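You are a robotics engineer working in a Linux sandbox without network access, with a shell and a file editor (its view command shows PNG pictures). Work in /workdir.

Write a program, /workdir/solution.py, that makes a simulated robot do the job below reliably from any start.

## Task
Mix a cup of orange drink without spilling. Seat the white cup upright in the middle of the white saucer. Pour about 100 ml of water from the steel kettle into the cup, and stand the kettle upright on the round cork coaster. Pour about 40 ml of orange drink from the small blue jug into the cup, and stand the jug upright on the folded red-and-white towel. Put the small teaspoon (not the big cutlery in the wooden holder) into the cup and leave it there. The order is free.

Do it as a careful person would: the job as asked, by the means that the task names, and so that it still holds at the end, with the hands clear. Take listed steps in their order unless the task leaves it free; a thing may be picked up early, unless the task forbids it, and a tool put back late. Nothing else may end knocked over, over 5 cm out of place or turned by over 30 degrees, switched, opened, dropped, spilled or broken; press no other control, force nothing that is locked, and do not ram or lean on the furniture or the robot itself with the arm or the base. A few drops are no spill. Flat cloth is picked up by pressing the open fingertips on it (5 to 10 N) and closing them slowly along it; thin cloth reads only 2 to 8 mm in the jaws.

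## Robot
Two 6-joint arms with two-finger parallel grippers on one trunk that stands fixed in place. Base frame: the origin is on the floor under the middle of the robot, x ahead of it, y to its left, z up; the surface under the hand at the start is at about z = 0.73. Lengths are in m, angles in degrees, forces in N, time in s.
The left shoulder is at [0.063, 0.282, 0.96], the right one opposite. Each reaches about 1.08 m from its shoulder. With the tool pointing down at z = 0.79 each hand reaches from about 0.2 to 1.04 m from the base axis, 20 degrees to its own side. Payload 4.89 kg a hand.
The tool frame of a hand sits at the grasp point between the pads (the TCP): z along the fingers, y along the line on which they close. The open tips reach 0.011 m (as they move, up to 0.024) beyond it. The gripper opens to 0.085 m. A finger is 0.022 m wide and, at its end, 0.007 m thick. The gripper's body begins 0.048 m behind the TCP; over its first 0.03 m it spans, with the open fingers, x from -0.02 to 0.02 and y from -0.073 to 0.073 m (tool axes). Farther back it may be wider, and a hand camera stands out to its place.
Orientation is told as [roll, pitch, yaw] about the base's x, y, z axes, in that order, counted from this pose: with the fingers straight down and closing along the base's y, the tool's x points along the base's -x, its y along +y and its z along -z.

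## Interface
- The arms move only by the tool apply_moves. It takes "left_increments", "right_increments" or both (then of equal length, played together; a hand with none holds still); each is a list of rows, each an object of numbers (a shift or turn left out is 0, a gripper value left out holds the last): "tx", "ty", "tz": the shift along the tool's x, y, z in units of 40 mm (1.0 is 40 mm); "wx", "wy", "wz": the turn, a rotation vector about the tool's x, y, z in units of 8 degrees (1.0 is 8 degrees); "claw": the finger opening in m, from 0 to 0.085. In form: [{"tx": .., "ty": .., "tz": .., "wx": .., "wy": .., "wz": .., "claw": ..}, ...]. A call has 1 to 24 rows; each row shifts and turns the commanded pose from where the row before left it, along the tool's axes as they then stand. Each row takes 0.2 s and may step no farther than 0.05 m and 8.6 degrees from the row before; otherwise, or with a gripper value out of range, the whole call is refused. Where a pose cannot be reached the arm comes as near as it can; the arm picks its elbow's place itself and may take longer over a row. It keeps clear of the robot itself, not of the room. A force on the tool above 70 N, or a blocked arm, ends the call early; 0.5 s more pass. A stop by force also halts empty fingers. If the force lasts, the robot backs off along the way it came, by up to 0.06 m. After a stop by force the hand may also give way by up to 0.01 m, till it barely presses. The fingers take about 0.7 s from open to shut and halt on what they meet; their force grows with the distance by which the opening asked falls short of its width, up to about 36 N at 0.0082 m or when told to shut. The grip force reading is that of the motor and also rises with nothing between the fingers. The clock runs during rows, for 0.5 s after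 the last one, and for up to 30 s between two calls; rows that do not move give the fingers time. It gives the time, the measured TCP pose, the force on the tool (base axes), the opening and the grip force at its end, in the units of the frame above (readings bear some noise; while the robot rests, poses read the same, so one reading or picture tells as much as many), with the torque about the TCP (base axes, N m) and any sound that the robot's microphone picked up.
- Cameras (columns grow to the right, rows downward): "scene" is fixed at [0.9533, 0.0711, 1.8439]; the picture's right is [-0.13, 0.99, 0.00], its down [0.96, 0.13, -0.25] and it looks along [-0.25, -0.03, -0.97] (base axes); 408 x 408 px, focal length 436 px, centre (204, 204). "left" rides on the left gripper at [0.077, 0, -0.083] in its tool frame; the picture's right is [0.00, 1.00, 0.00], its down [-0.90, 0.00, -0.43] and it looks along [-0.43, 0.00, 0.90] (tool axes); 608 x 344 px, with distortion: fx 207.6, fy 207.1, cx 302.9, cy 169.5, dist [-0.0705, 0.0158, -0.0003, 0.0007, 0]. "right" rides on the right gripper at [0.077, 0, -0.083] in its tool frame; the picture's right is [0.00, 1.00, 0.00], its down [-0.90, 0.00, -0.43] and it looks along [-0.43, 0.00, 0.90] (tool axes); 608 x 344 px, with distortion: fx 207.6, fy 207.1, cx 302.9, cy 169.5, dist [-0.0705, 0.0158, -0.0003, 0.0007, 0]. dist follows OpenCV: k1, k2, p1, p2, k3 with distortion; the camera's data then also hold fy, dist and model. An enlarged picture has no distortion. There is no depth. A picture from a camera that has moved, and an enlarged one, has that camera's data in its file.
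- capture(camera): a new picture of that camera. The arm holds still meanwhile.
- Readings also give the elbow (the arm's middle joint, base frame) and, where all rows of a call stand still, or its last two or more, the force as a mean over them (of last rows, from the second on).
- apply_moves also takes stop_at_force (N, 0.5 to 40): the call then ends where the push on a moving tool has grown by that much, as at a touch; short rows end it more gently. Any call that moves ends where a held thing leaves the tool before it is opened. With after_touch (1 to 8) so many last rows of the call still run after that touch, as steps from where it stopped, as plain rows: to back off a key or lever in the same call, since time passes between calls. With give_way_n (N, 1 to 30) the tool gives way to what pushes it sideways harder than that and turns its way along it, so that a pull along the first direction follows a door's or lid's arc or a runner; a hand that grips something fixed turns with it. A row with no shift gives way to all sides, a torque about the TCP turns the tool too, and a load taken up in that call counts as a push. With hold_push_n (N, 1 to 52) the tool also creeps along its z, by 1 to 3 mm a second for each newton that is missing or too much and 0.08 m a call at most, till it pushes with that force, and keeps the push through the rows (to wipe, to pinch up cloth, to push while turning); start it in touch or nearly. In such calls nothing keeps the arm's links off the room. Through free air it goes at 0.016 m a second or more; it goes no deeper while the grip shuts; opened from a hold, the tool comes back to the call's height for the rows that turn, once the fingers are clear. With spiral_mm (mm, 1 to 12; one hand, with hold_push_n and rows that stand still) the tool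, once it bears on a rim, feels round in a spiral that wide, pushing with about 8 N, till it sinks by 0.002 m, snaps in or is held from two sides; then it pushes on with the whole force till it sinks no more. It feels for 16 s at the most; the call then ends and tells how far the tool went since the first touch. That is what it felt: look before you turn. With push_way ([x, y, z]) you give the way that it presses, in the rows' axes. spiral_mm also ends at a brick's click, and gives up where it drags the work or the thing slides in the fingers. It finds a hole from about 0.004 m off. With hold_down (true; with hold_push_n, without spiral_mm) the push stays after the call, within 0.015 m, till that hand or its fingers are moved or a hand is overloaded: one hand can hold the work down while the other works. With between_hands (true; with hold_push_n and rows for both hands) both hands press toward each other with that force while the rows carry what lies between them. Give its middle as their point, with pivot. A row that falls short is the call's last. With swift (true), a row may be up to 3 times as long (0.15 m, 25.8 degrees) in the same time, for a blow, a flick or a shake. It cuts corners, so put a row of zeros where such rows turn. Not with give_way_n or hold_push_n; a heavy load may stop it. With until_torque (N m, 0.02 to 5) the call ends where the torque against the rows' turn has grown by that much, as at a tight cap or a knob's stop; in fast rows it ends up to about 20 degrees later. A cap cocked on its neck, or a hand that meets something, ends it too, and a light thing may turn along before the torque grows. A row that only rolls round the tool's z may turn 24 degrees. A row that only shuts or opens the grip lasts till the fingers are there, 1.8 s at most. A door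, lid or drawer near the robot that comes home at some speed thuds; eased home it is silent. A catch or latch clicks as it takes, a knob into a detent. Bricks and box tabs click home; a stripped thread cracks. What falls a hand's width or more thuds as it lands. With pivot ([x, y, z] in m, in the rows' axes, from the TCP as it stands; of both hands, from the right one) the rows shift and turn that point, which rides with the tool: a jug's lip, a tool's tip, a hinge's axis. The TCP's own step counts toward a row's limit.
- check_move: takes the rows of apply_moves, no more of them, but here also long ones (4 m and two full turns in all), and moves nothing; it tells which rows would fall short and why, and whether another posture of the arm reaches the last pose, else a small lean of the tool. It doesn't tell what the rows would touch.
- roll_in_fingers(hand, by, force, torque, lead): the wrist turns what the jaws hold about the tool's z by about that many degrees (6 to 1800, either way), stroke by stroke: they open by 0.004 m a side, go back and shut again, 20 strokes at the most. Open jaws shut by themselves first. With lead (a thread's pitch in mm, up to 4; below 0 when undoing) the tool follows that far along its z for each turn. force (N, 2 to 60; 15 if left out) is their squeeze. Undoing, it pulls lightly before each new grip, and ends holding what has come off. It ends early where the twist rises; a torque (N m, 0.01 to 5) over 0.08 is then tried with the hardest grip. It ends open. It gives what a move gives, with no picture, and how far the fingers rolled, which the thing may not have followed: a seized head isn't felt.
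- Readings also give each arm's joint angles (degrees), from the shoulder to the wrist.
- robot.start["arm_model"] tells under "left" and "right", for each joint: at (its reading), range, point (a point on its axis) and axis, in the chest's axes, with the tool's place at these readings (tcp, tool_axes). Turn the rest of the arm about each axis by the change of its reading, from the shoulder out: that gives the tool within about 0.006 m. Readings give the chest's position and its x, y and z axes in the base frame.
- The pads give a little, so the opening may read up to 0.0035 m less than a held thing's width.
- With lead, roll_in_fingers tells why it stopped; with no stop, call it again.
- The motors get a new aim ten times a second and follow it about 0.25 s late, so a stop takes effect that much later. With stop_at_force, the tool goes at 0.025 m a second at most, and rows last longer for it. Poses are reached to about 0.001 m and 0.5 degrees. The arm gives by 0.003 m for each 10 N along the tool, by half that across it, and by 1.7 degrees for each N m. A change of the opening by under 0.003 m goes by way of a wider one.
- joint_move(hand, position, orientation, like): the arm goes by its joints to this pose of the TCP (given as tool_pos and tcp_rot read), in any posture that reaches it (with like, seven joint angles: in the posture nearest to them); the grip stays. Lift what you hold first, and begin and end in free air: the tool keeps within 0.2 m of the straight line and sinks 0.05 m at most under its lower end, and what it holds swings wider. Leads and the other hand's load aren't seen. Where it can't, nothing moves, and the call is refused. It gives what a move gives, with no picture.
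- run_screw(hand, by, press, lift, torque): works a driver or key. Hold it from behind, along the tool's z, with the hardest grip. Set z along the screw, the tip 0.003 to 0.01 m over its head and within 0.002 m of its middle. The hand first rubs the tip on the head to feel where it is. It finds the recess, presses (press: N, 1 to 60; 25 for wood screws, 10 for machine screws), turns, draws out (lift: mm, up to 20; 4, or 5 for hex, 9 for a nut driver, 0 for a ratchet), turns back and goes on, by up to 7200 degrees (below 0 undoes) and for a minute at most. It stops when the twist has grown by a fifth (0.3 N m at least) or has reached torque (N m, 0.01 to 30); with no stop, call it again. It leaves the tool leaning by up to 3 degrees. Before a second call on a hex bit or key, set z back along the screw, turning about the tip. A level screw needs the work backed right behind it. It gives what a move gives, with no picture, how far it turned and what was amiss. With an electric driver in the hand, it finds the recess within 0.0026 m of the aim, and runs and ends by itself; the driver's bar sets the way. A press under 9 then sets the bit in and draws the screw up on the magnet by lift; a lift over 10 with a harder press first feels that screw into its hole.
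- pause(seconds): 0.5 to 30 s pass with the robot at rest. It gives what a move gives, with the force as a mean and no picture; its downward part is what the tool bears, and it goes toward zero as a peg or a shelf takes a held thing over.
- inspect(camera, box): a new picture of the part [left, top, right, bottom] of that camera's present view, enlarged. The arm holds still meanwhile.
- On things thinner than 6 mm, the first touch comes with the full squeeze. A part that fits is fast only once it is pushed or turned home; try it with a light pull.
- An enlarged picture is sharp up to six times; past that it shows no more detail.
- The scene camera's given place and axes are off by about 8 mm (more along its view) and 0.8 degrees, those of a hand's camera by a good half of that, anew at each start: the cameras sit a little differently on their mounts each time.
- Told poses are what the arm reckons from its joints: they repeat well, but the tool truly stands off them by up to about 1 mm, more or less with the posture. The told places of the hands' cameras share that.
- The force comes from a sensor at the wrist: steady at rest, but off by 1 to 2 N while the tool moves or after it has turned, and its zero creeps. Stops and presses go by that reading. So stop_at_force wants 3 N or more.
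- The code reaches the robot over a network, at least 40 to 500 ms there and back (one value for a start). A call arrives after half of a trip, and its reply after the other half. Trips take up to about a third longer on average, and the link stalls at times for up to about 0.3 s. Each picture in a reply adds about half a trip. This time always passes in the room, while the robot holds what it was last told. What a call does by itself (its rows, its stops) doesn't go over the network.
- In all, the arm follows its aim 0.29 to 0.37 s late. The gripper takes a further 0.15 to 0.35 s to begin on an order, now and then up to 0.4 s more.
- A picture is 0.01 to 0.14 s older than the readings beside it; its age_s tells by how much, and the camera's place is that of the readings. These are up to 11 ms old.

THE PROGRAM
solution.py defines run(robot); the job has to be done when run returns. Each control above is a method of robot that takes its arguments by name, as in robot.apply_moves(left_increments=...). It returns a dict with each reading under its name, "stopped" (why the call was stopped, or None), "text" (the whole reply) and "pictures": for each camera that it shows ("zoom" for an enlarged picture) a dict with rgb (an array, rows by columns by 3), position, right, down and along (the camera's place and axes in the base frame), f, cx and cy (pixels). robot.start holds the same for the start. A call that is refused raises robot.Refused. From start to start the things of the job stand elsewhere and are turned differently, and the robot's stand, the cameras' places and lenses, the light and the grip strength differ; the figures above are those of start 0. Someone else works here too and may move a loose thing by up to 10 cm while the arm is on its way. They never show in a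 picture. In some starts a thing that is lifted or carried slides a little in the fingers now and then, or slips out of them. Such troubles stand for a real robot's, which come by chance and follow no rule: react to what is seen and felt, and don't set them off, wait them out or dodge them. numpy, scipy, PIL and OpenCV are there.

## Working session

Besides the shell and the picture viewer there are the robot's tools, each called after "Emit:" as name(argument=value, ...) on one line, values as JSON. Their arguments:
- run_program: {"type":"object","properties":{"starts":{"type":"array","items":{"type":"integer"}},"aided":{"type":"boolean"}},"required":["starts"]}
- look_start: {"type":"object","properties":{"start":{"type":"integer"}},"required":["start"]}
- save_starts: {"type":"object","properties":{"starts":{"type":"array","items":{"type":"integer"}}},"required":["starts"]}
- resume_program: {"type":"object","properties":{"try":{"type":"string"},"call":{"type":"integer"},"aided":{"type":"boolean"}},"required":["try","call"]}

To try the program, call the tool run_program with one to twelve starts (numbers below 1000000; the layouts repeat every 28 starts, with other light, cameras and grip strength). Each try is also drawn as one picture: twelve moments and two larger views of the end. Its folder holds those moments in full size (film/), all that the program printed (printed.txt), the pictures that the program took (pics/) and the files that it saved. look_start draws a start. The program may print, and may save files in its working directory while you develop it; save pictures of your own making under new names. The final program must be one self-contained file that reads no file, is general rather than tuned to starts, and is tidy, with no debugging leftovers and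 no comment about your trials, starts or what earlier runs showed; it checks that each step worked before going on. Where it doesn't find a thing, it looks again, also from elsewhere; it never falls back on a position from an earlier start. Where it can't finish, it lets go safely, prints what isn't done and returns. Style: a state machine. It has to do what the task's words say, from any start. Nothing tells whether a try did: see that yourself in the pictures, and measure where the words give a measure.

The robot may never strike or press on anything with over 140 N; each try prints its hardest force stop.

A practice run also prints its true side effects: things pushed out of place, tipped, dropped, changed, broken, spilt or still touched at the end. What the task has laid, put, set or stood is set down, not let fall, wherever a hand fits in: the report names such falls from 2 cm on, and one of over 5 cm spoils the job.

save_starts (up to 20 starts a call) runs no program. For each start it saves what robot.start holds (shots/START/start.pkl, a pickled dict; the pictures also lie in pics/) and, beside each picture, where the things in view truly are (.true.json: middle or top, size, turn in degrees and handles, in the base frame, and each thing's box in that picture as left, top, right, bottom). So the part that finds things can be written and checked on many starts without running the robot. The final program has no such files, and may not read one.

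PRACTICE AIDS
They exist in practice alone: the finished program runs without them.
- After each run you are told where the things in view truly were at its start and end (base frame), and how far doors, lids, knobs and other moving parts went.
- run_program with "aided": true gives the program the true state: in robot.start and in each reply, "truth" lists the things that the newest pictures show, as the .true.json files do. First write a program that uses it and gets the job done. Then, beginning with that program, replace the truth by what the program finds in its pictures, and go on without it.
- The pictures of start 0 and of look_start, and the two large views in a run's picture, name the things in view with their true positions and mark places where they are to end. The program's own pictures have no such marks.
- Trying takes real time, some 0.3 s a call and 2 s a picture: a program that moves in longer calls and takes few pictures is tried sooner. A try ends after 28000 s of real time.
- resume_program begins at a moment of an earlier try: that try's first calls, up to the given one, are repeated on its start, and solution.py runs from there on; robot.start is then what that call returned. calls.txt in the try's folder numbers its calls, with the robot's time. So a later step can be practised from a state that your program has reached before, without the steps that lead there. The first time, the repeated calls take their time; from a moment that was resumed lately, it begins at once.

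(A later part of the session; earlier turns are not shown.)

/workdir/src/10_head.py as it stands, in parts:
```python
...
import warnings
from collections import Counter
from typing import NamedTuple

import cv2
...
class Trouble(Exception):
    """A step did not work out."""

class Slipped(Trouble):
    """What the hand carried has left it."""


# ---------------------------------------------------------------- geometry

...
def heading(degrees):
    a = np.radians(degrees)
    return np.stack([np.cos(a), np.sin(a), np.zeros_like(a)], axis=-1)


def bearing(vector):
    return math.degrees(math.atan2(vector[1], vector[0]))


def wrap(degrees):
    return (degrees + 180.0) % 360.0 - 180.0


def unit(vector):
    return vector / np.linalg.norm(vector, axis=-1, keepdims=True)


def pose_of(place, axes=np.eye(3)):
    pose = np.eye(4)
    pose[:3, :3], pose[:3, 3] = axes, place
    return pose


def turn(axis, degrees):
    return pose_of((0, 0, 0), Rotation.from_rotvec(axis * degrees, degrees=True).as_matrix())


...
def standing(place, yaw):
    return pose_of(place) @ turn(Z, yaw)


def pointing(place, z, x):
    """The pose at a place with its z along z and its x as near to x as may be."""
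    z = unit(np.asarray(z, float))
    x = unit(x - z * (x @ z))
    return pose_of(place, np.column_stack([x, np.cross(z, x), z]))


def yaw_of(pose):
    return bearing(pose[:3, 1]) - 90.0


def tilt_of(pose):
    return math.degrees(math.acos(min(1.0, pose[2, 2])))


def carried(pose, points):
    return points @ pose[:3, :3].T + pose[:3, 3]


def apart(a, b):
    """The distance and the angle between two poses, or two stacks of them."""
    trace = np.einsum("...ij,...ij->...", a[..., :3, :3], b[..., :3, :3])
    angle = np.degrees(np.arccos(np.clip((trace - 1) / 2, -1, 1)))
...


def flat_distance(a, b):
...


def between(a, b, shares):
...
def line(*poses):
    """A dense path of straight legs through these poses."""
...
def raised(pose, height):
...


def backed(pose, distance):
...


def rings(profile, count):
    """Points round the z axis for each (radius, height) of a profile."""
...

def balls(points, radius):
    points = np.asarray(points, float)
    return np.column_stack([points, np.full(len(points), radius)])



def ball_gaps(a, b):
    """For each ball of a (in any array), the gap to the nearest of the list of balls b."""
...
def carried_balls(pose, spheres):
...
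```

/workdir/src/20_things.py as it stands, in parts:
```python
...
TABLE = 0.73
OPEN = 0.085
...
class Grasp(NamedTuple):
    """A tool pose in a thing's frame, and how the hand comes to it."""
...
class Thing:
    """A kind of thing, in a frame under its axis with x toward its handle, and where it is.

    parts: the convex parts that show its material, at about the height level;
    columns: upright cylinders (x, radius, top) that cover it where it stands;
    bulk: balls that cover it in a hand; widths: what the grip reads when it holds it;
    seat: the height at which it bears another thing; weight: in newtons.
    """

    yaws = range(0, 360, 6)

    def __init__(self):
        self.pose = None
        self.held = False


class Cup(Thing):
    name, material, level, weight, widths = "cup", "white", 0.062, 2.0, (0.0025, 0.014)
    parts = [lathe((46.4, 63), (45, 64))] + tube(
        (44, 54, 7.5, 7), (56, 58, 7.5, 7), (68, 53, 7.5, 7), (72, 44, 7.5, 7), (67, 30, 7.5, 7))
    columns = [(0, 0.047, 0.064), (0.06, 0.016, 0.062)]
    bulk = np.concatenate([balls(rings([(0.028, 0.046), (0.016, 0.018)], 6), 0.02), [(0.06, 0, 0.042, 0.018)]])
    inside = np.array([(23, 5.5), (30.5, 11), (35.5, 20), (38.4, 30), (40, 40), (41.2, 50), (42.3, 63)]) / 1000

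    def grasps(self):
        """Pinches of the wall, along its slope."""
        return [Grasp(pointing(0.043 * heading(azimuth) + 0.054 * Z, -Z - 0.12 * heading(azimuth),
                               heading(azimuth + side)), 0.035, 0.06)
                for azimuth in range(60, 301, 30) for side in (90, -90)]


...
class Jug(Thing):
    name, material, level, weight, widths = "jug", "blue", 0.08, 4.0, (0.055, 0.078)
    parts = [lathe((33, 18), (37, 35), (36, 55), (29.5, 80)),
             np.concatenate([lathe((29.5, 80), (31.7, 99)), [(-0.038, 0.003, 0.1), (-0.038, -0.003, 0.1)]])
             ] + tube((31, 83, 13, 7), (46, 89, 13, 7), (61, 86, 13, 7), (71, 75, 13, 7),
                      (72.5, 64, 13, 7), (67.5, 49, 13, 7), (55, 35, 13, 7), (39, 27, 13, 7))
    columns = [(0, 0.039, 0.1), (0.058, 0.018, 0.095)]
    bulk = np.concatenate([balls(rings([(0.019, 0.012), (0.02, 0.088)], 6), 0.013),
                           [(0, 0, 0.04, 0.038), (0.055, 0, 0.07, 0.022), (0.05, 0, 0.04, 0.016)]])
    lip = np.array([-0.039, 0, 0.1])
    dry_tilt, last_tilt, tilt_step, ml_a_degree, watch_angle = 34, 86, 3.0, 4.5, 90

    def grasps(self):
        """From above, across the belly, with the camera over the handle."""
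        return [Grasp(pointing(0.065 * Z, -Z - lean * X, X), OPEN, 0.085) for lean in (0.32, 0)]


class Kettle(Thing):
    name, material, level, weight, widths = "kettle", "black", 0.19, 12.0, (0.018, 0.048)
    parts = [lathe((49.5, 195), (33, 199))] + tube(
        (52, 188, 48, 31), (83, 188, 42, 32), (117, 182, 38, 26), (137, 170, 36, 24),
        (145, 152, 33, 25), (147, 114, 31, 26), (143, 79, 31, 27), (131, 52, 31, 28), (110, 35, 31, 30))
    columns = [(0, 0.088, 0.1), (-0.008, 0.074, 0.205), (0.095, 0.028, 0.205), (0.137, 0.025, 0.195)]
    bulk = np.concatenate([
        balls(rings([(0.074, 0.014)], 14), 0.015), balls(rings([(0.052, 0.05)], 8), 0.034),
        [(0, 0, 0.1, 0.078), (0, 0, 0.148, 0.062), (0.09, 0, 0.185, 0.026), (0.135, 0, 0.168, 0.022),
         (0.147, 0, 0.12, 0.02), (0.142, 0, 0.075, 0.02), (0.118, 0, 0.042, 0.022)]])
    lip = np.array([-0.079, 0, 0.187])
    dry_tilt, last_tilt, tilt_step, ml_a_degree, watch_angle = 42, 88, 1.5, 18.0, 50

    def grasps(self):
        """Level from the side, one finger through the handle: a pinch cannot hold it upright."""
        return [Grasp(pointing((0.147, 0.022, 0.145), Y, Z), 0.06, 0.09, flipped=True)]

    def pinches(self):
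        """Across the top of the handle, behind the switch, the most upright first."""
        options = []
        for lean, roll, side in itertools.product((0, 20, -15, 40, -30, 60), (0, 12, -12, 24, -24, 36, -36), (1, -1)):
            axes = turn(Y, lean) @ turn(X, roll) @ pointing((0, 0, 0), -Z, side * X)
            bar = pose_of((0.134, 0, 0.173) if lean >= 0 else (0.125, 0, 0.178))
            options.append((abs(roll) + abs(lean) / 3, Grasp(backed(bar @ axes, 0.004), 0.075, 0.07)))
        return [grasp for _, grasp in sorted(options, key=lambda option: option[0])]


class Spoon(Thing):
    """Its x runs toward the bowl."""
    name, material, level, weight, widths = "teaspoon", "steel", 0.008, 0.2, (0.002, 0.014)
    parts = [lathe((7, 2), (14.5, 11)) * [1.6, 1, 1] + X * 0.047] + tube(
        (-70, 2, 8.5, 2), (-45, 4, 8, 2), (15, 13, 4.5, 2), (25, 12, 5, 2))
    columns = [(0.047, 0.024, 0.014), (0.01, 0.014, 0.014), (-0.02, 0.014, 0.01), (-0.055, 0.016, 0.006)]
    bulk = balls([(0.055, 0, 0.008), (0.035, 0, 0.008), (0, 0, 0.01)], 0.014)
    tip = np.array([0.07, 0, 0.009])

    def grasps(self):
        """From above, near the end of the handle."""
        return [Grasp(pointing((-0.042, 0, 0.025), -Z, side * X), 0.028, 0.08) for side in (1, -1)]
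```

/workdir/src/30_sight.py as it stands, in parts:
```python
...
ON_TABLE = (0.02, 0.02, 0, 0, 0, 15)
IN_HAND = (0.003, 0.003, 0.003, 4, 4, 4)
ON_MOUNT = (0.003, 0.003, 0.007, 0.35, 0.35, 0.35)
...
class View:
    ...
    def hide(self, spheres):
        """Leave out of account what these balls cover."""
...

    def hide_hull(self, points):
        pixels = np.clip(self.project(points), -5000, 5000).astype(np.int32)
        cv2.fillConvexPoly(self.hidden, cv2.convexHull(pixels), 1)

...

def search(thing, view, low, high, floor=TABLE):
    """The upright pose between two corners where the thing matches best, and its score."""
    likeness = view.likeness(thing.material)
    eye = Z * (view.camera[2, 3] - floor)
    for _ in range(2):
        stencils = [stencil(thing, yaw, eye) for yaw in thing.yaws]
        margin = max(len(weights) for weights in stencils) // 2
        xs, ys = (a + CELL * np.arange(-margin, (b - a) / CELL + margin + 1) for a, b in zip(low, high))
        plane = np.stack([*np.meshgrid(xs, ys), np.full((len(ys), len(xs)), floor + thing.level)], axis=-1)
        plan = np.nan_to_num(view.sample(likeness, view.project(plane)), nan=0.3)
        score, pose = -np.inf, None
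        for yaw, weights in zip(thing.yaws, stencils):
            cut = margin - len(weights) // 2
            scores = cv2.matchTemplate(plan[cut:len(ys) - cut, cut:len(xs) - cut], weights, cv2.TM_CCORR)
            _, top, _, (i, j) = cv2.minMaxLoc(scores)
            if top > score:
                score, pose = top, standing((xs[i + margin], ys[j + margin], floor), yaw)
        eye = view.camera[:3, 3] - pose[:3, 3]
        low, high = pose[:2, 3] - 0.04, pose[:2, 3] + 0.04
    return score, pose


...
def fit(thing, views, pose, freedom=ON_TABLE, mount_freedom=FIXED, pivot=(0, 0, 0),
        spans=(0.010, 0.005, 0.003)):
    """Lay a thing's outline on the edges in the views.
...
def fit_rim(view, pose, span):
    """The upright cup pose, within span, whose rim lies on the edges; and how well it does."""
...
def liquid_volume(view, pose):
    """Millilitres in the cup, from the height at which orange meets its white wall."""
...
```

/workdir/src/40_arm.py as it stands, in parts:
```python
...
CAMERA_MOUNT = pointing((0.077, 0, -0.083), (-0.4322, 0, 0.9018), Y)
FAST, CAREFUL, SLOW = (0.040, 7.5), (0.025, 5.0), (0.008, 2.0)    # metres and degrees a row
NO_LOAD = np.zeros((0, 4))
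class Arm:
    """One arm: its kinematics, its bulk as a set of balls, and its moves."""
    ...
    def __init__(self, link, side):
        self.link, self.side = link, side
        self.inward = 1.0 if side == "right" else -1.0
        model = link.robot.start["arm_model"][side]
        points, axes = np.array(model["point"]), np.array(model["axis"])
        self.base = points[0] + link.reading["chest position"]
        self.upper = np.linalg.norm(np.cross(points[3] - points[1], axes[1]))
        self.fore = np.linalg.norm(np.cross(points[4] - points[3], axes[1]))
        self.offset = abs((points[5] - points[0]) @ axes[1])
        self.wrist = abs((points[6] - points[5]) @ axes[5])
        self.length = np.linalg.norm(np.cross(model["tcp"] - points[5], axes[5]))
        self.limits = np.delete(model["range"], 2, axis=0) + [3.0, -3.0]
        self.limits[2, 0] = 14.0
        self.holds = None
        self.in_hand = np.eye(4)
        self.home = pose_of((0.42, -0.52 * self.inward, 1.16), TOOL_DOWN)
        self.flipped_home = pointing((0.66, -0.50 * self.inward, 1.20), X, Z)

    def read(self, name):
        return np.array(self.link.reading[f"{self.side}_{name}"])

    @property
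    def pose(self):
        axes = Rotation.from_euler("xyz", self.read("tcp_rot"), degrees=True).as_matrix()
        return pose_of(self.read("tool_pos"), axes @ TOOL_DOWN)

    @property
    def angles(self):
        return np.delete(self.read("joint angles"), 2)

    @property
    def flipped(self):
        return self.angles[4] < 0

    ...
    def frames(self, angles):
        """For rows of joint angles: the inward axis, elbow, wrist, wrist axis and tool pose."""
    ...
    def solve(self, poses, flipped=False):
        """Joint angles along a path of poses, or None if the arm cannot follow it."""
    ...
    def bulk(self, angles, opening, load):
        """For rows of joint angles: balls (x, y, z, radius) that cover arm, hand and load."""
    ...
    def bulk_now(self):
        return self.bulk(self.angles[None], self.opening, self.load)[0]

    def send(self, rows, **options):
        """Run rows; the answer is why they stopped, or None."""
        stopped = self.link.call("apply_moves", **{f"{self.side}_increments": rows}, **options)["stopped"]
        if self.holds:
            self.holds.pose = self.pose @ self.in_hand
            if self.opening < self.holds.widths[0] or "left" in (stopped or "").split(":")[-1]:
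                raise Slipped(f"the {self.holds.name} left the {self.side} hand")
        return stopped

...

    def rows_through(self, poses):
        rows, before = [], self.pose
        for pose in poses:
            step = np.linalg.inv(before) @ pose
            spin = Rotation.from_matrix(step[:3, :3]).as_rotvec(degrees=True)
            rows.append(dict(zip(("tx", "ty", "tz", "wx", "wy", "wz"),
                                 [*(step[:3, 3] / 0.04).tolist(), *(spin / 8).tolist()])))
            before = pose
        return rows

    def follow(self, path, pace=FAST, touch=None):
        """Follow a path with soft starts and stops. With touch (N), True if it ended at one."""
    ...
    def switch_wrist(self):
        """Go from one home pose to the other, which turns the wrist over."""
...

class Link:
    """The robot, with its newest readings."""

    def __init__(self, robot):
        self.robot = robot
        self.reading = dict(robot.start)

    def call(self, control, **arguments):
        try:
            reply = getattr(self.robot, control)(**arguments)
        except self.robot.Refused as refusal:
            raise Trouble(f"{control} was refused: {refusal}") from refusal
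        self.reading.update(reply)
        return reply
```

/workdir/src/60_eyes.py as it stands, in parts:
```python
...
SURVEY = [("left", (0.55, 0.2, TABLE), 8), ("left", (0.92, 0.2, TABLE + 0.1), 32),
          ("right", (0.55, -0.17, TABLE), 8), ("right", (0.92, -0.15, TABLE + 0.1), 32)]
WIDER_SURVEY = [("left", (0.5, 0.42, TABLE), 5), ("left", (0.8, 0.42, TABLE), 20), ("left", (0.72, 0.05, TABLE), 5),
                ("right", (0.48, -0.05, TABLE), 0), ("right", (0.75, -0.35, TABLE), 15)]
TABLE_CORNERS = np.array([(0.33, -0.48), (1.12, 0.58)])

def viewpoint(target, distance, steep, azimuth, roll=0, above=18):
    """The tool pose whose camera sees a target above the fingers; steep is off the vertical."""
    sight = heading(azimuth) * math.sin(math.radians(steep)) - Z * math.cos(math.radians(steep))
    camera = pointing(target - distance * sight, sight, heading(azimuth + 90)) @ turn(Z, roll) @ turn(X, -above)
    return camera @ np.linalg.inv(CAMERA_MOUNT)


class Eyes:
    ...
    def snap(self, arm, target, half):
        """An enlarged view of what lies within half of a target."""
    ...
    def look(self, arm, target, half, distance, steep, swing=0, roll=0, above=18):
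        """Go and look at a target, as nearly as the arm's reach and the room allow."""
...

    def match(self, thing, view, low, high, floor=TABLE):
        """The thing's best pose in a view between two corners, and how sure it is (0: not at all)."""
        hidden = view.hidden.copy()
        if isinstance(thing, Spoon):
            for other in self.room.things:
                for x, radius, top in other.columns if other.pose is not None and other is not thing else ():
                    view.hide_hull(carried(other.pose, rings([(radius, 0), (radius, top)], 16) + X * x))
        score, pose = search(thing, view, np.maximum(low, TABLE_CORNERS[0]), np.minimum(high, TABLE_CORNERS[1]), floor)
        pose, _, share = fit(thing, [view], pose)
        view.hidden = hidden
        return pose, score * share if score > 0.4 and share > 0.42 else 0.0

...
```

View /workdir/my/m.png

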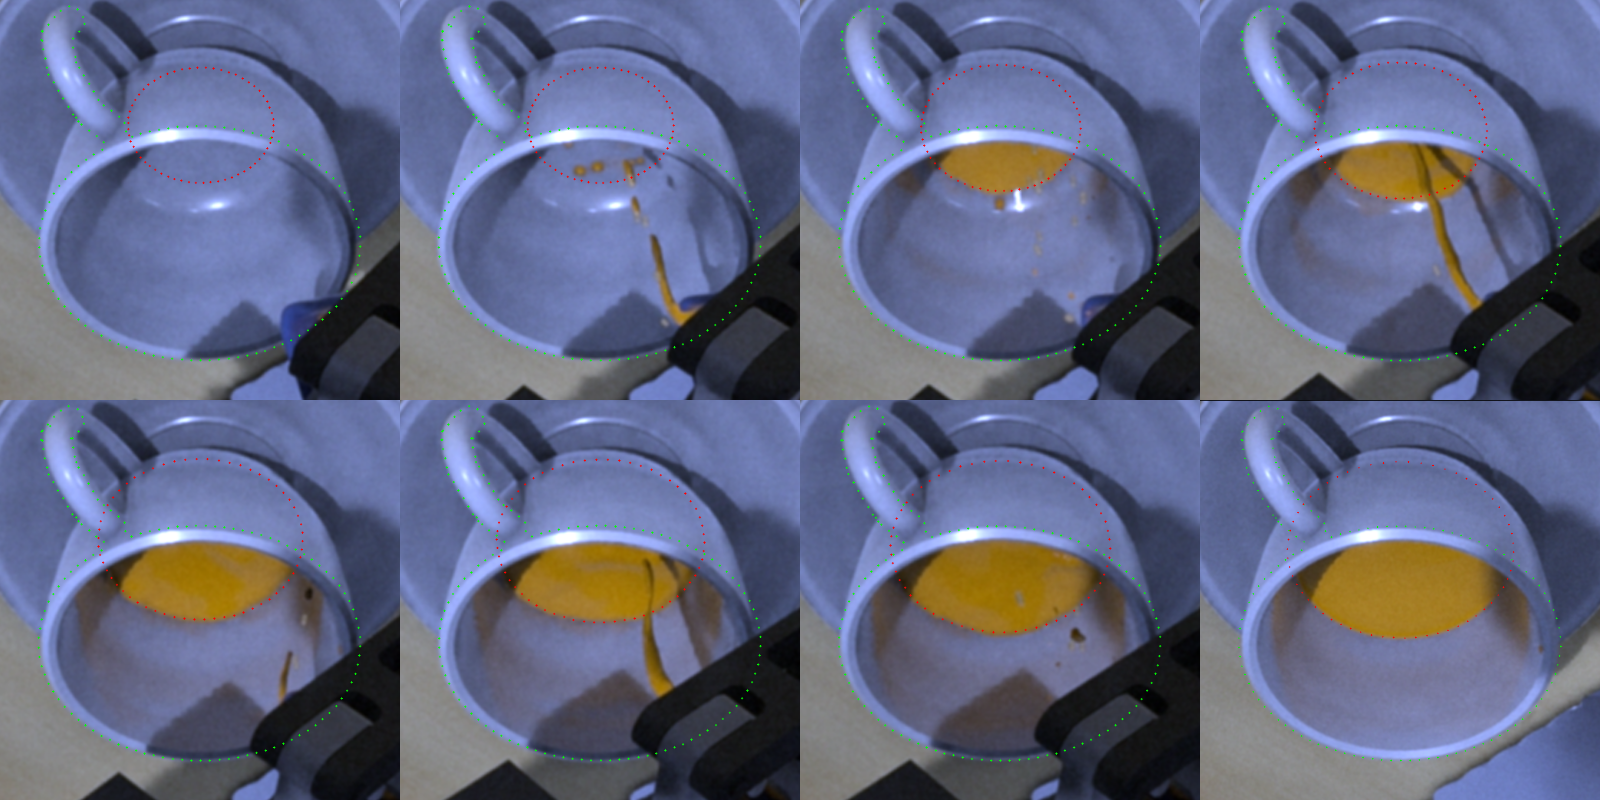

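```bash
cd /workdir && python - <<'E'
def sub(f,a,b,n=1):
    s=open(f).read(); assert s.count(a)>=1,(f,a); open(f,'w').write(s.replace(a,b) if n==0 else s.replace(a,b,n))
f='src/10_head.py'
sub(f,'''class Slipped(Trouble):
    """What the hand carried has left it."""


''','''def first(options, complaint):
    for option in options:
        return option
    raise Trouble(complaint)


''')
sub(f,"from collections import Counter\n","from collections import Counter\nfrom contextlib import contextmanager\n")
sub(f,"radius)])\n\n\n\ndef ball_gaps","radius)])\n\n\ndef ball_gaps")
f='src/20_things.py'
sub(f,'''    seat: the height at which it bears another thing; weight: in newtons.
    """

    yaws = range(0, 360, 6)

    def __init__(self):
        self.pose = None
        self.held = False
''','''    seat: the height at which it bears another thing; weight: in newtons;
    hover: how high it must be held for the camera to see the support below it.
    """

    yaws, hover = range(0, 360, 6), 0.03

    def __init__(self, support=None):
        self.support = support
        self.pose = None
        self.held = False

    @property
    def place(self):
        return self.pose[:3, 3]

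    @property
    def goal(self):
        """The place on its support where it is to stand."""
        return self.support.place + Z * self.support.seat
''')
sub(f,'"cup", "white", 0.062, 2.0,','"cup", "white", 0.062, 4.0,')
sub(f,'"jug", "blue", 0.08, 4.0,','"jug", "blue", 0.08, 5.0,')
sub(f,'"teaspoon", "steel", 0.008, 0.2,','"teaspoon", "steel", 0.008, 3.0,')
sub(f,"weight, widths","press, widths",0)
sub(f,"weight: in newtons;","press: the push (N) that shows it is set down;")
sub(f,'''    dry_tilt, last_tilt, tilt_step, ml_a_degree, watch_angle = 34, 86, 3.0, 4.5, 90
''','''    dry_tilt, last_tilt, tilt_step, ml_a_degree, settling, watch_angle = 36, 84, 2.5, 4.5, 2.5, 90
''')
sub(f,'''    dry_tilt, last_tilt, tilt_step, ml_a_degree, watch_angle = 42, 88, 1.5, 18.0, 50
''','''    dry_tilt, last_tilt, tilt_step, ml_a_degree, settling, watch_angle = 45, 88, 1.5, 18.0, 4.0, 50
    hover = 0.14
''')
sub(f,'''        return [Grasp(pointing((0.147, 0.022, 0.145), Y, Z), 0.06, 0.09, flipped=True)]
''','''        return [Grasp(pointing((0.147, 0.022 * side, 0.145), side * Y, Z), 0.06, 0.09, flipped=True)
                for side in (1, -1)]
''')
f='src/40_arm.py'
sub(f,"FAST, CAREFUL, SLOW = (0.040, 7.5), (0.025, 5.0), (0.008, 2.0)    # metres and degrees a row",
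      "FAST, CAREFUL, SLOW, CREEP = (0.040, 7.5), (0.025, 5.0), (0.008, 2.0), (0.002, 1.0)    # metres and degrees a row")
sub(f,'''        self.holds = None
        self.in_hand = np.eye(4)
''','''        self.hold = None
''')
sub(f,'''X, Z)

    def read(''','''X, Z)
        self.bulk_at_home = self.bulk(self.solve(self.home[None]), OPEN, NO_LOAD)[0]

    def read(''')
sub(f,'''    @property
    def load(self):
        return carried_balls(self.in_hand, self.holds.bulk) if self.holds else NO_LOAD

''','')
sub(f,"self.opening, self.load)[0]","self.opening, self.hold.load if self.hold else NO_LOAD)[0]")
s=open(f).read()
a=s.index("        if self.holds:\n            self.holds.pose"); b=s.index("    def rows_through")
s=s[:a]+'''        if self.hold:
            thing = self.hold.thing
            thing.pose = self.pose @ np.linalg.inv(self.hold.grasp.pose)
            if self.opening < thing.widths[0]:
                self.forget()
                raise Trouble(f"the {thing.name} slipped out of the {self.side} hand")
        return stopped

    def keep(self, hold):
        """Take a hold's thing, where it now is, as fast in the hand."""
        pose = np.linalg.inv(hold.thing.pose) @ self.pose
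        self.hold, hold.thing.held = hold._replace(grasp=hold.grasp._replace(pose=pose)), True

    def forget(self):
        if self.hold:
            self.hold.thing.held, self.hold = False, None

'''+s[b:]
s=s.replace('''class Link:''','''class Hold(NamedTuple):
    """An arm's grasp on a thing."""
    arm: Arm
    thing: Thing
    grasp: Grasp

    @property
    def load(self):
        return carried_balls(np.linalg.inv(self.grasp.pose), self.thing.bulk)

    def angles(self, poses):
        """Joint angles that take the thing through these poses, or None."""
        return self.arm.solve(poses @ self.grasp.pose, self.grasp.flipped)

    def swept(self, poses):
        """Balls that cover the arm and the thing at these poses."""
        return self.arm.bulk(self.angles(poses), self.thing.widths[1], self.load).reshape(-1, 4)


class Link:''')
s=s.replace('''    def call(self, control''','''    @property
    def time(self):
        return self.reading["time_s"]

    def call(self, control''')
open(f,'w').write(s.rstrip()+"\n")
E
cat > src/50_room.py <<'E'


# ---------------------------------------------------------------- free ways

@contextmanager
def supposed(thing, pose):
    """For a while, take a thing to stand at a pose (or, with None, nowhere)."""
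    before = thing.pose, thing.held
    thing.pose, thing.held = pose, False
    try:
        yield
    finally:
        thing.pose, thing.held = before


class Room:
    """What is known of the table, and which ways over it are free."""

    def __init__(self, arms, things):
        self.arms, self.things = arms, things
        self.flat_things = [thing for thing in things if thing.columns[0][2] < 0.02]
        self.floor = TABLE + 0.22       # above everything, until the things are found
        self.wall = 1.0

    def partner(self, arm):
        return self.arms[1 - self.arms.index(arm)]

    def nearer_first(self, place):
        return sorted(self.arms, key=lambda arm: np.linalg.norm(arm.base - place))

    def standing_things(self):
        return [thing for thing in self.things if thing.pose is not None and not thing.held]

    def gaps(self, spheres, spare=()):
        """From each ball to the nearest of the wall and the standing things that are not spared."""
        gap = self.wall - spheres[..., 0]
        for thing in self.standing_things():
            for x, radius, top in () if thing in spare else thing.columns:
                offset = spheres[..., :3] - carried(thing.pose, X * x)
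                out, up = np.hypot(offset[..., 0], offset[..., 1]) - radius, offset[..., 2] - top
                gap = np.minimum(gap, np.where((out > 0) & (up > 0), np.hypot(out, up), np.maximum(out, up)))
        return gap - spheres[..., 3]

    def slack(self, arm, angles, opening, load=NO_LOAD, spare=(), other=None):
        """The room to spare at each row of joint angles. Fingers and load may touch what is spared."""
        spheres = arm.bulk(angles, opening, load)
        other = self.partner(arm).bulk_now() if other is None else other
        limbs = spheres[:, :Arm.LOAD]
        folded = [ball_gaps(row[Arm.FINGERS - 3:], row[:Arm.FOREARM_END]).min() for row in spheres]
        return np.min([self.gaps(spheres[:, :Arm.FINGERS]).min(1) - 0.008,
                       self.gaps(spheres[:, Arm.FINGERS:], spare).min(1) - 0.008,
                       (limbs[..., 2] - limbs[..., 3]).min(1) - self.floor - 0.005,
                       ball_gaps(spheres, other).min(1) - 0.04,
                       np.array(folded) - 0.01], axis=0)

    def admits(self, hold, pose):
        """Whether the open hand can come to its grasp, or leave it, with the thing at a pose."""
        arm, thing, grasp = hold
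        angles = arm.solve(line(backed(pose @ grasp.pose, grasp.standoff), pose @ grasp.pose), grasp.flipped)
        with supposed(thing, pose):
            return angles is not None and self.slack(
                arm, angles, grasp.opening, spare=(thing,), other=self.partner(arm).bulk_at_home).min() >= 0

    def bears(self, hold, poses, spare=()):
        """Whether a hold can take its thing through these poses, no more cramped than at the ends."""
        angles = hold.angles(poses)
        if angles is None:
            return False
        with supposed(hold.thing, None):
            slack = self.slack(hold.arm, angles, hold.thing.widths[1], hold.load, (*spare, *self.flat_things),
                               self.partner(hold.arm).bulk_at_home)
        return slack[-1] > -0.006 and slack.min() > min(0.0, slack[0], slack[-1]) - 0.002

    def carry_way(self, hold, start, goal, spare=()):
        """Poses that bring a thing from start to goal level and as low as may be, or None."""
        if not self.bears(hold, goal[None], spare):
            return None
        short = wrap(yaw_of(goal) - yaw_of(start))
        aside = unit(np.cross(goal[:3, 3] - start[:3, 3] + 1e-9, Z))
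        for height, swerve, spin in itertools.product(
                (0.035, 0.09, 0.14), (0, 0.09, -0.09), (short, short - math.copysign(360, short))):
            a, b = (np.append(pose[:2, 3], max(pose[2, 3], TABLE + height)) for pose in (start, goal))
            shares = np.linspace(0, 1, 2 + int(max(flat_distance(start, goal) / 0.015, abs(spin) / 4)))
            level = [standing(a + share * (b - a) + swerve * math.sin(math.pi * share) * aside,
                              yaw_of(start) + share * spin) for share in shares]
            poses = np.concatenate([line(start, level[0]), level, line(level[-1], goal)])
            if self.bears(hold, poses, spare):
                return poses
        return None

    def travel(self, arm, goal):
        """Bring an empty hand to a pose by a free way, arching over what lies between."""
        end = arm.solve(goal[None], arm.flipped)
        if end is None:
            raise Trouble(f"the {arm.side} arm cannot reach that far")
        home = arm.solve((arm.flipped_home if arm.flipped else arm.home)[None], arm.flipped)[0]
        shares = np.linspace(0, 1, 40)[:, None]
        arch = np.sin(np.pi * shares) ** 0.7 * [0, -1, 0, -1, 0, 0]
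        for stops, height in itertools.product(((), (home,)), (0, 7, 14, 24)):
            corners = [arm.angles, *stops, end[0]]
            angles = np.concatenate([a + shares * (b - a) + height * arch for a, b in zip(corners, corners[1:])])
            slack = self.slack(arm, angles, arm.opening)
            within = (angles >= arm.limits[:, 0] - 2) & (angles <= arm.limits[:, 1] + 2)
            if within.all() and slack.min() >= min(0.015, slack[0], slack[-1]) - 0.002:
                arm.follow(arm.frames(angles)[4])
                return
        raise Trouble(f"no free way for the {arm.side} arm")

    def go_home(self, arm):
        """Bring an empty hand out of the way, with its wrist the usual way up."""
        if arm.flipped:
            self.go_home(self.partner(arm))
            self.travel(arm, arm.flipped_home)
            arm.switch_wrist()
        elif apart(arm.pose, arm.home)[0] > 0.01:
            self.travel(arm, arm.home)

    def in_sight(self, eye, points, blinds, spare):
        """For each point: whether neither these balls nor a thing stands between it and an eye."""
        rays = np.pad(np.linspace(points, eye, 30)[1:], ((0, 0), (0, 0), (0, 1)))
        return np.minimum(self.gaps(rays, spare), ball_gaps(rays, blinds)).min(0) > 0
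E
python - <<'E'
f='/workdir/src/60_eyes.py'
s=open(f).read()
a=s.index("    def match(self"); 
s=s[:a]+'''    def match(self, thing, view, low, high):
        """The thing's best pose in a view between two corners, and how sure it is (0: not at all)."""
        hidden = view.hidden.copy()
        for other in self.room.things:
            if other.pose is not None and other.level > thing.level:
                view.hide_thing(other)
        score, pose = search(thing, view, np.maximum(low, TABLE_CORNERS[0]), np.minimum(high, TABLE_CORNERS[1]))
        support = thing.support if thing.support and thing.support.pose is not None else None
        if support and flat_distance(pose, support.pose) < 0.7 * support.columns[0][1]:
            pose = raised(pose, support.seat)
        pose, _, share = fit(thing, [view], pose)
        sure = score * share if score > 0.4 and share > 0.42 else 0.0
        if not sure and support and isinstance(thing, Cup) and thing.pose is not None:
            pose, share = fit_rim(view, standing(thing.goal, yaw_of(thing.pose)), 0.035)
            sure = share if share > 0.62 else 0.0
        view.hidden = hidden
        return pose, sure

    def survey(self, things):
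        """Look over the table for these things, and farther round if need be. Gives those not found."""
        views = []
        for stations in (SURVEY, WIDER_SURVEY):
            for side, target, steep in stations:
                self.room.go_home(self.room.partner(self.arms[side]))
                views.append(self.look(self.arms[side], np.array(target), 0.25, 0.55, steep, above=14))
            self.room.wall = min(filter(None, map(far_edge, views)), default=self.room.wall)
            missing = []
            for thing in sorted(things, key=lambda thing: -thing.level):
                pose, sure = max((self.match(thing, view, *TABLE_CORNERS) for view in views), key=lambda m: m[1])
                if sure:
                    thing.pose = pose
                else:
                    missing.append(thing)
            if not missing:
                break
        return missing

    def calibrate(self, arm, saucer):
        """Learn how a camera sits on its mount from several views of the saucer."""
        self.room.go_home(self.room.partner(arm))
        self.mount_errors[arm.side] = np.eye(4)
        views = [self.look(arm, saucer.place + saucer.level * Z, 0.1, *how) for how in (
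            (0.30, 10, 0, 0, 26), (0.50, 20, 0, 80, 18), (0.32, 35, 35 * arm.inward, 0, 4), (0.36, 20, 0, -50, 8))]
        pose, error, share = fit(saucer, views, saucer.pose, ON_TABLE, ON_MOUNT, spans=(0.016, 0.008, 0.004, 0.002))
        if share < 0.8:
            raise Trouble(f"the {arm.side} camera's views of the saucer disagree")
        saucer.pose, self.mount_errors[arm.side] = pose, error

    def spot(self, thing, view):
        """Update a thing's pose from a view, if it is anywhere near where it was."""
        pose, sure = self.match(thing, view, thing.place[:2] - 0.13, thing.place[:2] + 0.13)
        if sure:
            thing.pose = pose
        return sure > 0

    def locate(self, thing):
        """Look closely at a thing, from elsewhere if it is not seen. Gives the view that shows it."""
        for steep, swing in ((0, 0), (0, 0), (25, 40), (25, -40)):
            arm, before = self.room.nearer_first(thing.place)[0], thing.pose
            self.room.go_home(self.room.partner(arm))
            view = self.look(arm, thing.place + Z * thing.level * 0.7, 0.12 + 0.4 * thing.level,
                             0.33 + 0.4 * thing.level, steep, swing)
            if self.spot(thing, view) and flat_distance(before, thing.pose) < 0.04:
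                return view
        raise Trouble(f"the {thing.name} is not where it was")

    def frame(self, arm, thing):
        """A view of a thing from where the arm is."""
        points = carried(thing.pose, np.concatenate(thing.parts))
        low, high = points.min(0), points.max(0)
        return self.snap(arm, (low + high) / 2, 0.6 * (high - low).max() + 0.015)

    def glance(self, thing, arm):
        """Update a thing's pose just before the hand goes to it; tell whether it is still there."""
        view = self.frame(arm, thing)
        if isinstance(thing, Cup):
            pose, share = fit_rim(view, thing.pose, 0.008)
        else:
            pose, _, share = fit(thing, [view], thing.pose, (0.004, 0.004, 0, 0, 0, 3))
        if share > 0.5:
            thing.pose = pose
        return share > 0.5

    def track(self, arm):
        """Update how a vessel sits in an arm's hand from the other hand's view of it."""
        _, thing, grasp = arm.hold
        view = self.frame(self.room.partner(arm), thing)
        pose, _, share = fit(thing, [view], thing.pose, IN_HAND, pivot=grasp.pose[:3, 3], spans=(0.016, 0.008, 0.004))
        if share > 0.42:
            thing.pose = pose
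            arm.keep(arm.hold)
        return share > 0.42

    def find_rim(self, cup, arm):
        """Update the cup's pose from where the arm is, exactly enough to gauge the level in it."""
        pose, share = fit_rim(self.snap(arm, cup.place + 0.045 * Z, 0.062), cup.pose, 0.01)
        if share < 0.55:
            raise Trouble("the cup is not where it was")
        cup.pose = pose

    def gauge(self, cup, arm):
        """Millilitres in the cup, as an arm sees it that has not moved since find_rim."""
        view = self.snap(arm, cup.place + 0.045 * Z, 0.062)
        if fit_rim(view, cup.pose, 0.0012)[1] < 0.45:
            raise Trouble("the cup has moved")
        return liquid_volume(view, cup.pose)
'''
s=s.replace('''def viewpoint(target''','''def viewpoint(target''')
open(f,'w').write(s)
f='/workdir/src/30_sight.py'
s=open(f).read()
s=s.replace('''    def hide_hull(self''','''    def hide_thing(self, thing):
        if thing.held:
            self.hide(carried_balls(thing.pose, thing.bulk))
        else:
            for x, radius, top in thing.columns:
                self.hide_hull(carried(thing.pose, rings([(radius, 0), (radius, top)], 16) + X * x))

    def hide_hull(self''')
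s=s.replace("def search(thing, view, low, high, floor=TABLE):","def search(thing, view, low, high):").replace("view.camera[2, 3] - floor)","view.camera[2, 3] - TABLE)").replace("floor + thing.level","TABLE + thing.level").replace("ys[j + margin], floor)","ys[j + margin], TABLE)")
open(f,'w').write(s)
E
cat > src/70_plans.py <<'E'


# ---------------------------------------------------------------- plans

SPINS = sorted(range(-165, 181, 15), key=abs)


class Pour(NamedTuple):
    """The direction of a pour, the vessel's way to its start, and the other hand's post."""
    azimuth: float
    way: np.ndarray
    post: np.ndarray


class Planner:
    """Works out, without moving, how each step can be done. Its options come best first."""

    def __init__(self, room, cup):
        self.room, self.cup = room, cup

    def holds(self, thing, grasps):
        for arm, grasp in itertools.product(self.room.nearer_first(thing.place), grasps):
            if self.room.admits(Hold(arm, thing, grasp), thing.pose):
                yield Hold(arm, thing, grasp)

    def ways_onto(self, hold, start):
        """Ways from start to hover over the thing's support, from where it can be set down."""
        thing = hold.thing
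        for spin in SPINS:
            goal = standing(thing.goal, yaw_of(start) + spin)
            over = raised(goal, thing.hover)
            if self.room.admits(hold, goal) and self.room.bears(hold, line(over, goal), (thing.support,)):
                way = self.room.carry_way(hold, start, over, (thing.support,))
                if way is not None:
                    yield way

    def post(self, hold, poses, target, merit):
        """The best pose for the other hand to watch a target from, clear of a carry; or None."""
        arm, busy, options = self.room.partner(hold.arm), hold.swept(poses[::2]), []
        for azimuth, steep, distance in itertools.product(range(0, 360, 15), (32, 40, 48), (0.36, 0.44, 0.52)):
            pose = viewpoint(target, distance, steep, azimuth)
            angles = arm.solve(pose[None])
            if angles is not None and self.room.slack(arm, angles, OPEN, other=busy)[0] > 0.015:
                options.append((merit((pose @ CAMERA_MOUNT)[:3, 3]), pose))
        worth, pose = max(options, key=lambda option: option[0], default=(0, None))
        return pose if worth > 0 else None

    def landing_post(self, hold, way):
        """A post with a view of the support under the hovering thing."""
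        thing, support = hold.thing, hold.thing.support
        edge = carried(support.pose, rings([(min(0.075, support.columns[0][1]), support.level)], 24))
        blinds = hold.swept(way[-1:])
        poses = np.concatenate([way, line(way[-1], raised(way[-1], -thing.hover))])
        return self.post(hold, poses, thing.goal + Z * thing.level / 3, lambda eye: (
            self.room.in_sight(eye, edge, blinds, (support, thing)).mean() - 0.4 + 0.5 * (eye[2] - TABLE - 0.3)))

    def over_cup(self, vessel, axes):
        """The pose of a vessel that is turned so: its lip as low and near over the cup as is safe."""
        behind = np.interp(tilt_of(axes), (0, 0.8 * vessel.dry_tilt), (0.11, 0.018))
        pose = pose_of(self.cup.place + behind * heading(yaw_of(axes)), axes[:3, :3]) @ pose_of(-vessel.lip)
        spheres = carried_balls(pose, vessel.bulk)
        lifts = np.arange(0.085, 0.3, 0.002)
        lifted = spheres + lifts[:, None, None] * [0, 0, 1, 0]
        others = [thing for thing in self.room.things if thing not in (self.cup, self.cup.support)]
        clear = np.minimum(self.room.gaps(lifted, others), lifted[..., 2] - lifted[..., 3] - TABLE - 0.01).min(1)
        return raised(pose, lifts[np.argmax(clear > 0.015)])

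    def tilted(self, vessel, azimuth, start, end):
        """A vessel's poses over the cup from one tilt to another."""
        return np.array([self.over_cup(vessel, turn(Z, azimuth + 180) @ turn(Y, -tilt))
                         for tilt in np.linspace(start, end, 2 + int(abs(end - start) / 3))])

    def pours(self, hold, start):
        vessel, cup = hold.thing, self.cup
        straight = bearing(cup.place - start[:3, 3])
        for spin in SPINS:
            azimuth = straight + spin
            tilts = self.tilted(vessel, azimuth, 0, vessel.last_tilt)
            if self.room.bears(hold, tilts[::-1]) and self.room.bears(hold, tilts):
                way = self.room.carry_way(hold, start, tilts[0])
                post = None if way is None else self.pour_post(hold, azimuth, way, tilts)
                if post is not None:
                    yield Pour(azimuth, way, post)

    def pour_post(self, hold, azimuth, way, tilts):
        """A post with a view of the far shore in the cup, and of the vessel's side."""
        vessel, cup = hold.thing, self.cup
        blinds = hold.swept(tilts[len(tilts) * 3 // 4][None])

        def merit(eye):
            offset = eye - cup.place
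            shore = cup.place + 0.02 * Z - 0.035 * heading(bearing(offset) + np.arange(-50, 51, 10))
            seen = self.room.in_sight(eye, shore, blinds, (cup, cup.support, vessel)).mean()
            aside = abs(abs(wrap(bearing(offset) - azimuth)) - vessel.watch_angle)
            return 2 * seen - 0.8 - aside / 90 - abs(unit(offset)[2] - 0.77) - abs(offset[2] - 0.25 - 0.7 * vessel.level)

        return self.post(hold, np.concatenate([way, tilts]), cup.place + 0.05 * Z, merit)

    def pouring_holds(self, vessel):
        """Holds with which the vessel can be poured; first those that can also put it in its place."""
        lesser = []
        for hold in self.holds(vessel, vessel.grasps()):
            for pour in itertools.islice(self.pours(hold, vessel.pose), 1):
                if next(self.ways_onto(hold, pour.way[-1]), None) is None:
                    lesser.append(hold)
                else:
                    yield hold
        yield from lesser

    def placing_holds(self, thing):
        return (hold for hold in self.holds(thing, thing.grasps())
                if next(self.ways_onto(hold, thing.pose), None) is not None)

    def useful_spins(self, kettle, holds):
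        """Turns of the kettle on the spot, after which it is well within reach of one of the holds."""
        for spin in SPINS:
            pose = kettle.pose @ turn(Z, spin)
            with supposed(kettle, pose):
                hold = next(holds(kettle), None)
            if hold and all(self.room.admits(hold, pose @ turn(Z, error)) for error in (-8, 8)):
                yield spin

    def turning(self, kettle, spins):
        """The pinch and the angle that bring the kettle farthest toward one of these turns."""
        best = (0.0, None, 0.0)
        pinches = list(self.holds(kettle, kettle.pinches()))
        for spin in spins:
            for whole, hold in itertools.product((spin, spin - math.copysign(360, spin)), pinches):
                if self.room.gaps(np.array([carried_balls(kettle.pose @ turn(Z, angle), kettle.bulk[-5:])
                                            for angle in np.linspace(0, whole, 40)]),
                                  (kettle, *self.room.flat_things)).min() < 0.004:
                    continue
                for share in (1, 0.8, 0.6, 0.45, 0.3, 0.2):
                    worth = 1 / (1 + abs(whole) * (1.02 - share) / 30)
                    poses = on_the_spot(kettle.pose, whole * share)
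                    if worth > best[0] and self.room.bears(hold, poses) and self.room.admits(hold, poses[-1]):
                        best = (worth, hold, whole * share)
            if best[1]:
                return best[1:]
        raise Trouble("no way to turn the kettle's handle within reach")

    def spoon_ways(self, hold, start):
        """Ways that bring the spoon over the cup, bowl down, and the pose in which it rests there."""
        spoon, cup = hold.thing, self.cup
        for spin in SPINS:
            azimuth = yaw_of(start) + spin
            rest = (standing(cup.place, azimuth) @ pose_of((0.018, 0, 0.009)) @ turn(Y, 46) @ pose_of(-spoon.tip))
            over = raised(rest, 0.08)
            if self.room.bears(hold, line(over, rest), (cup, cup.support)) and self.room.admits_leaving(hold, rest, cup):
                way = self.room.carry_way(hold, start, over)
                if way is not None:
                    yield way, rest


def on_the_spot(pose, spin):
    return np.array([pose @ turn(Z, angle) for angle in np.linspace(0, spin, 2 + int(abs(spin) / 4))])
E
```

```text
(no output)
```

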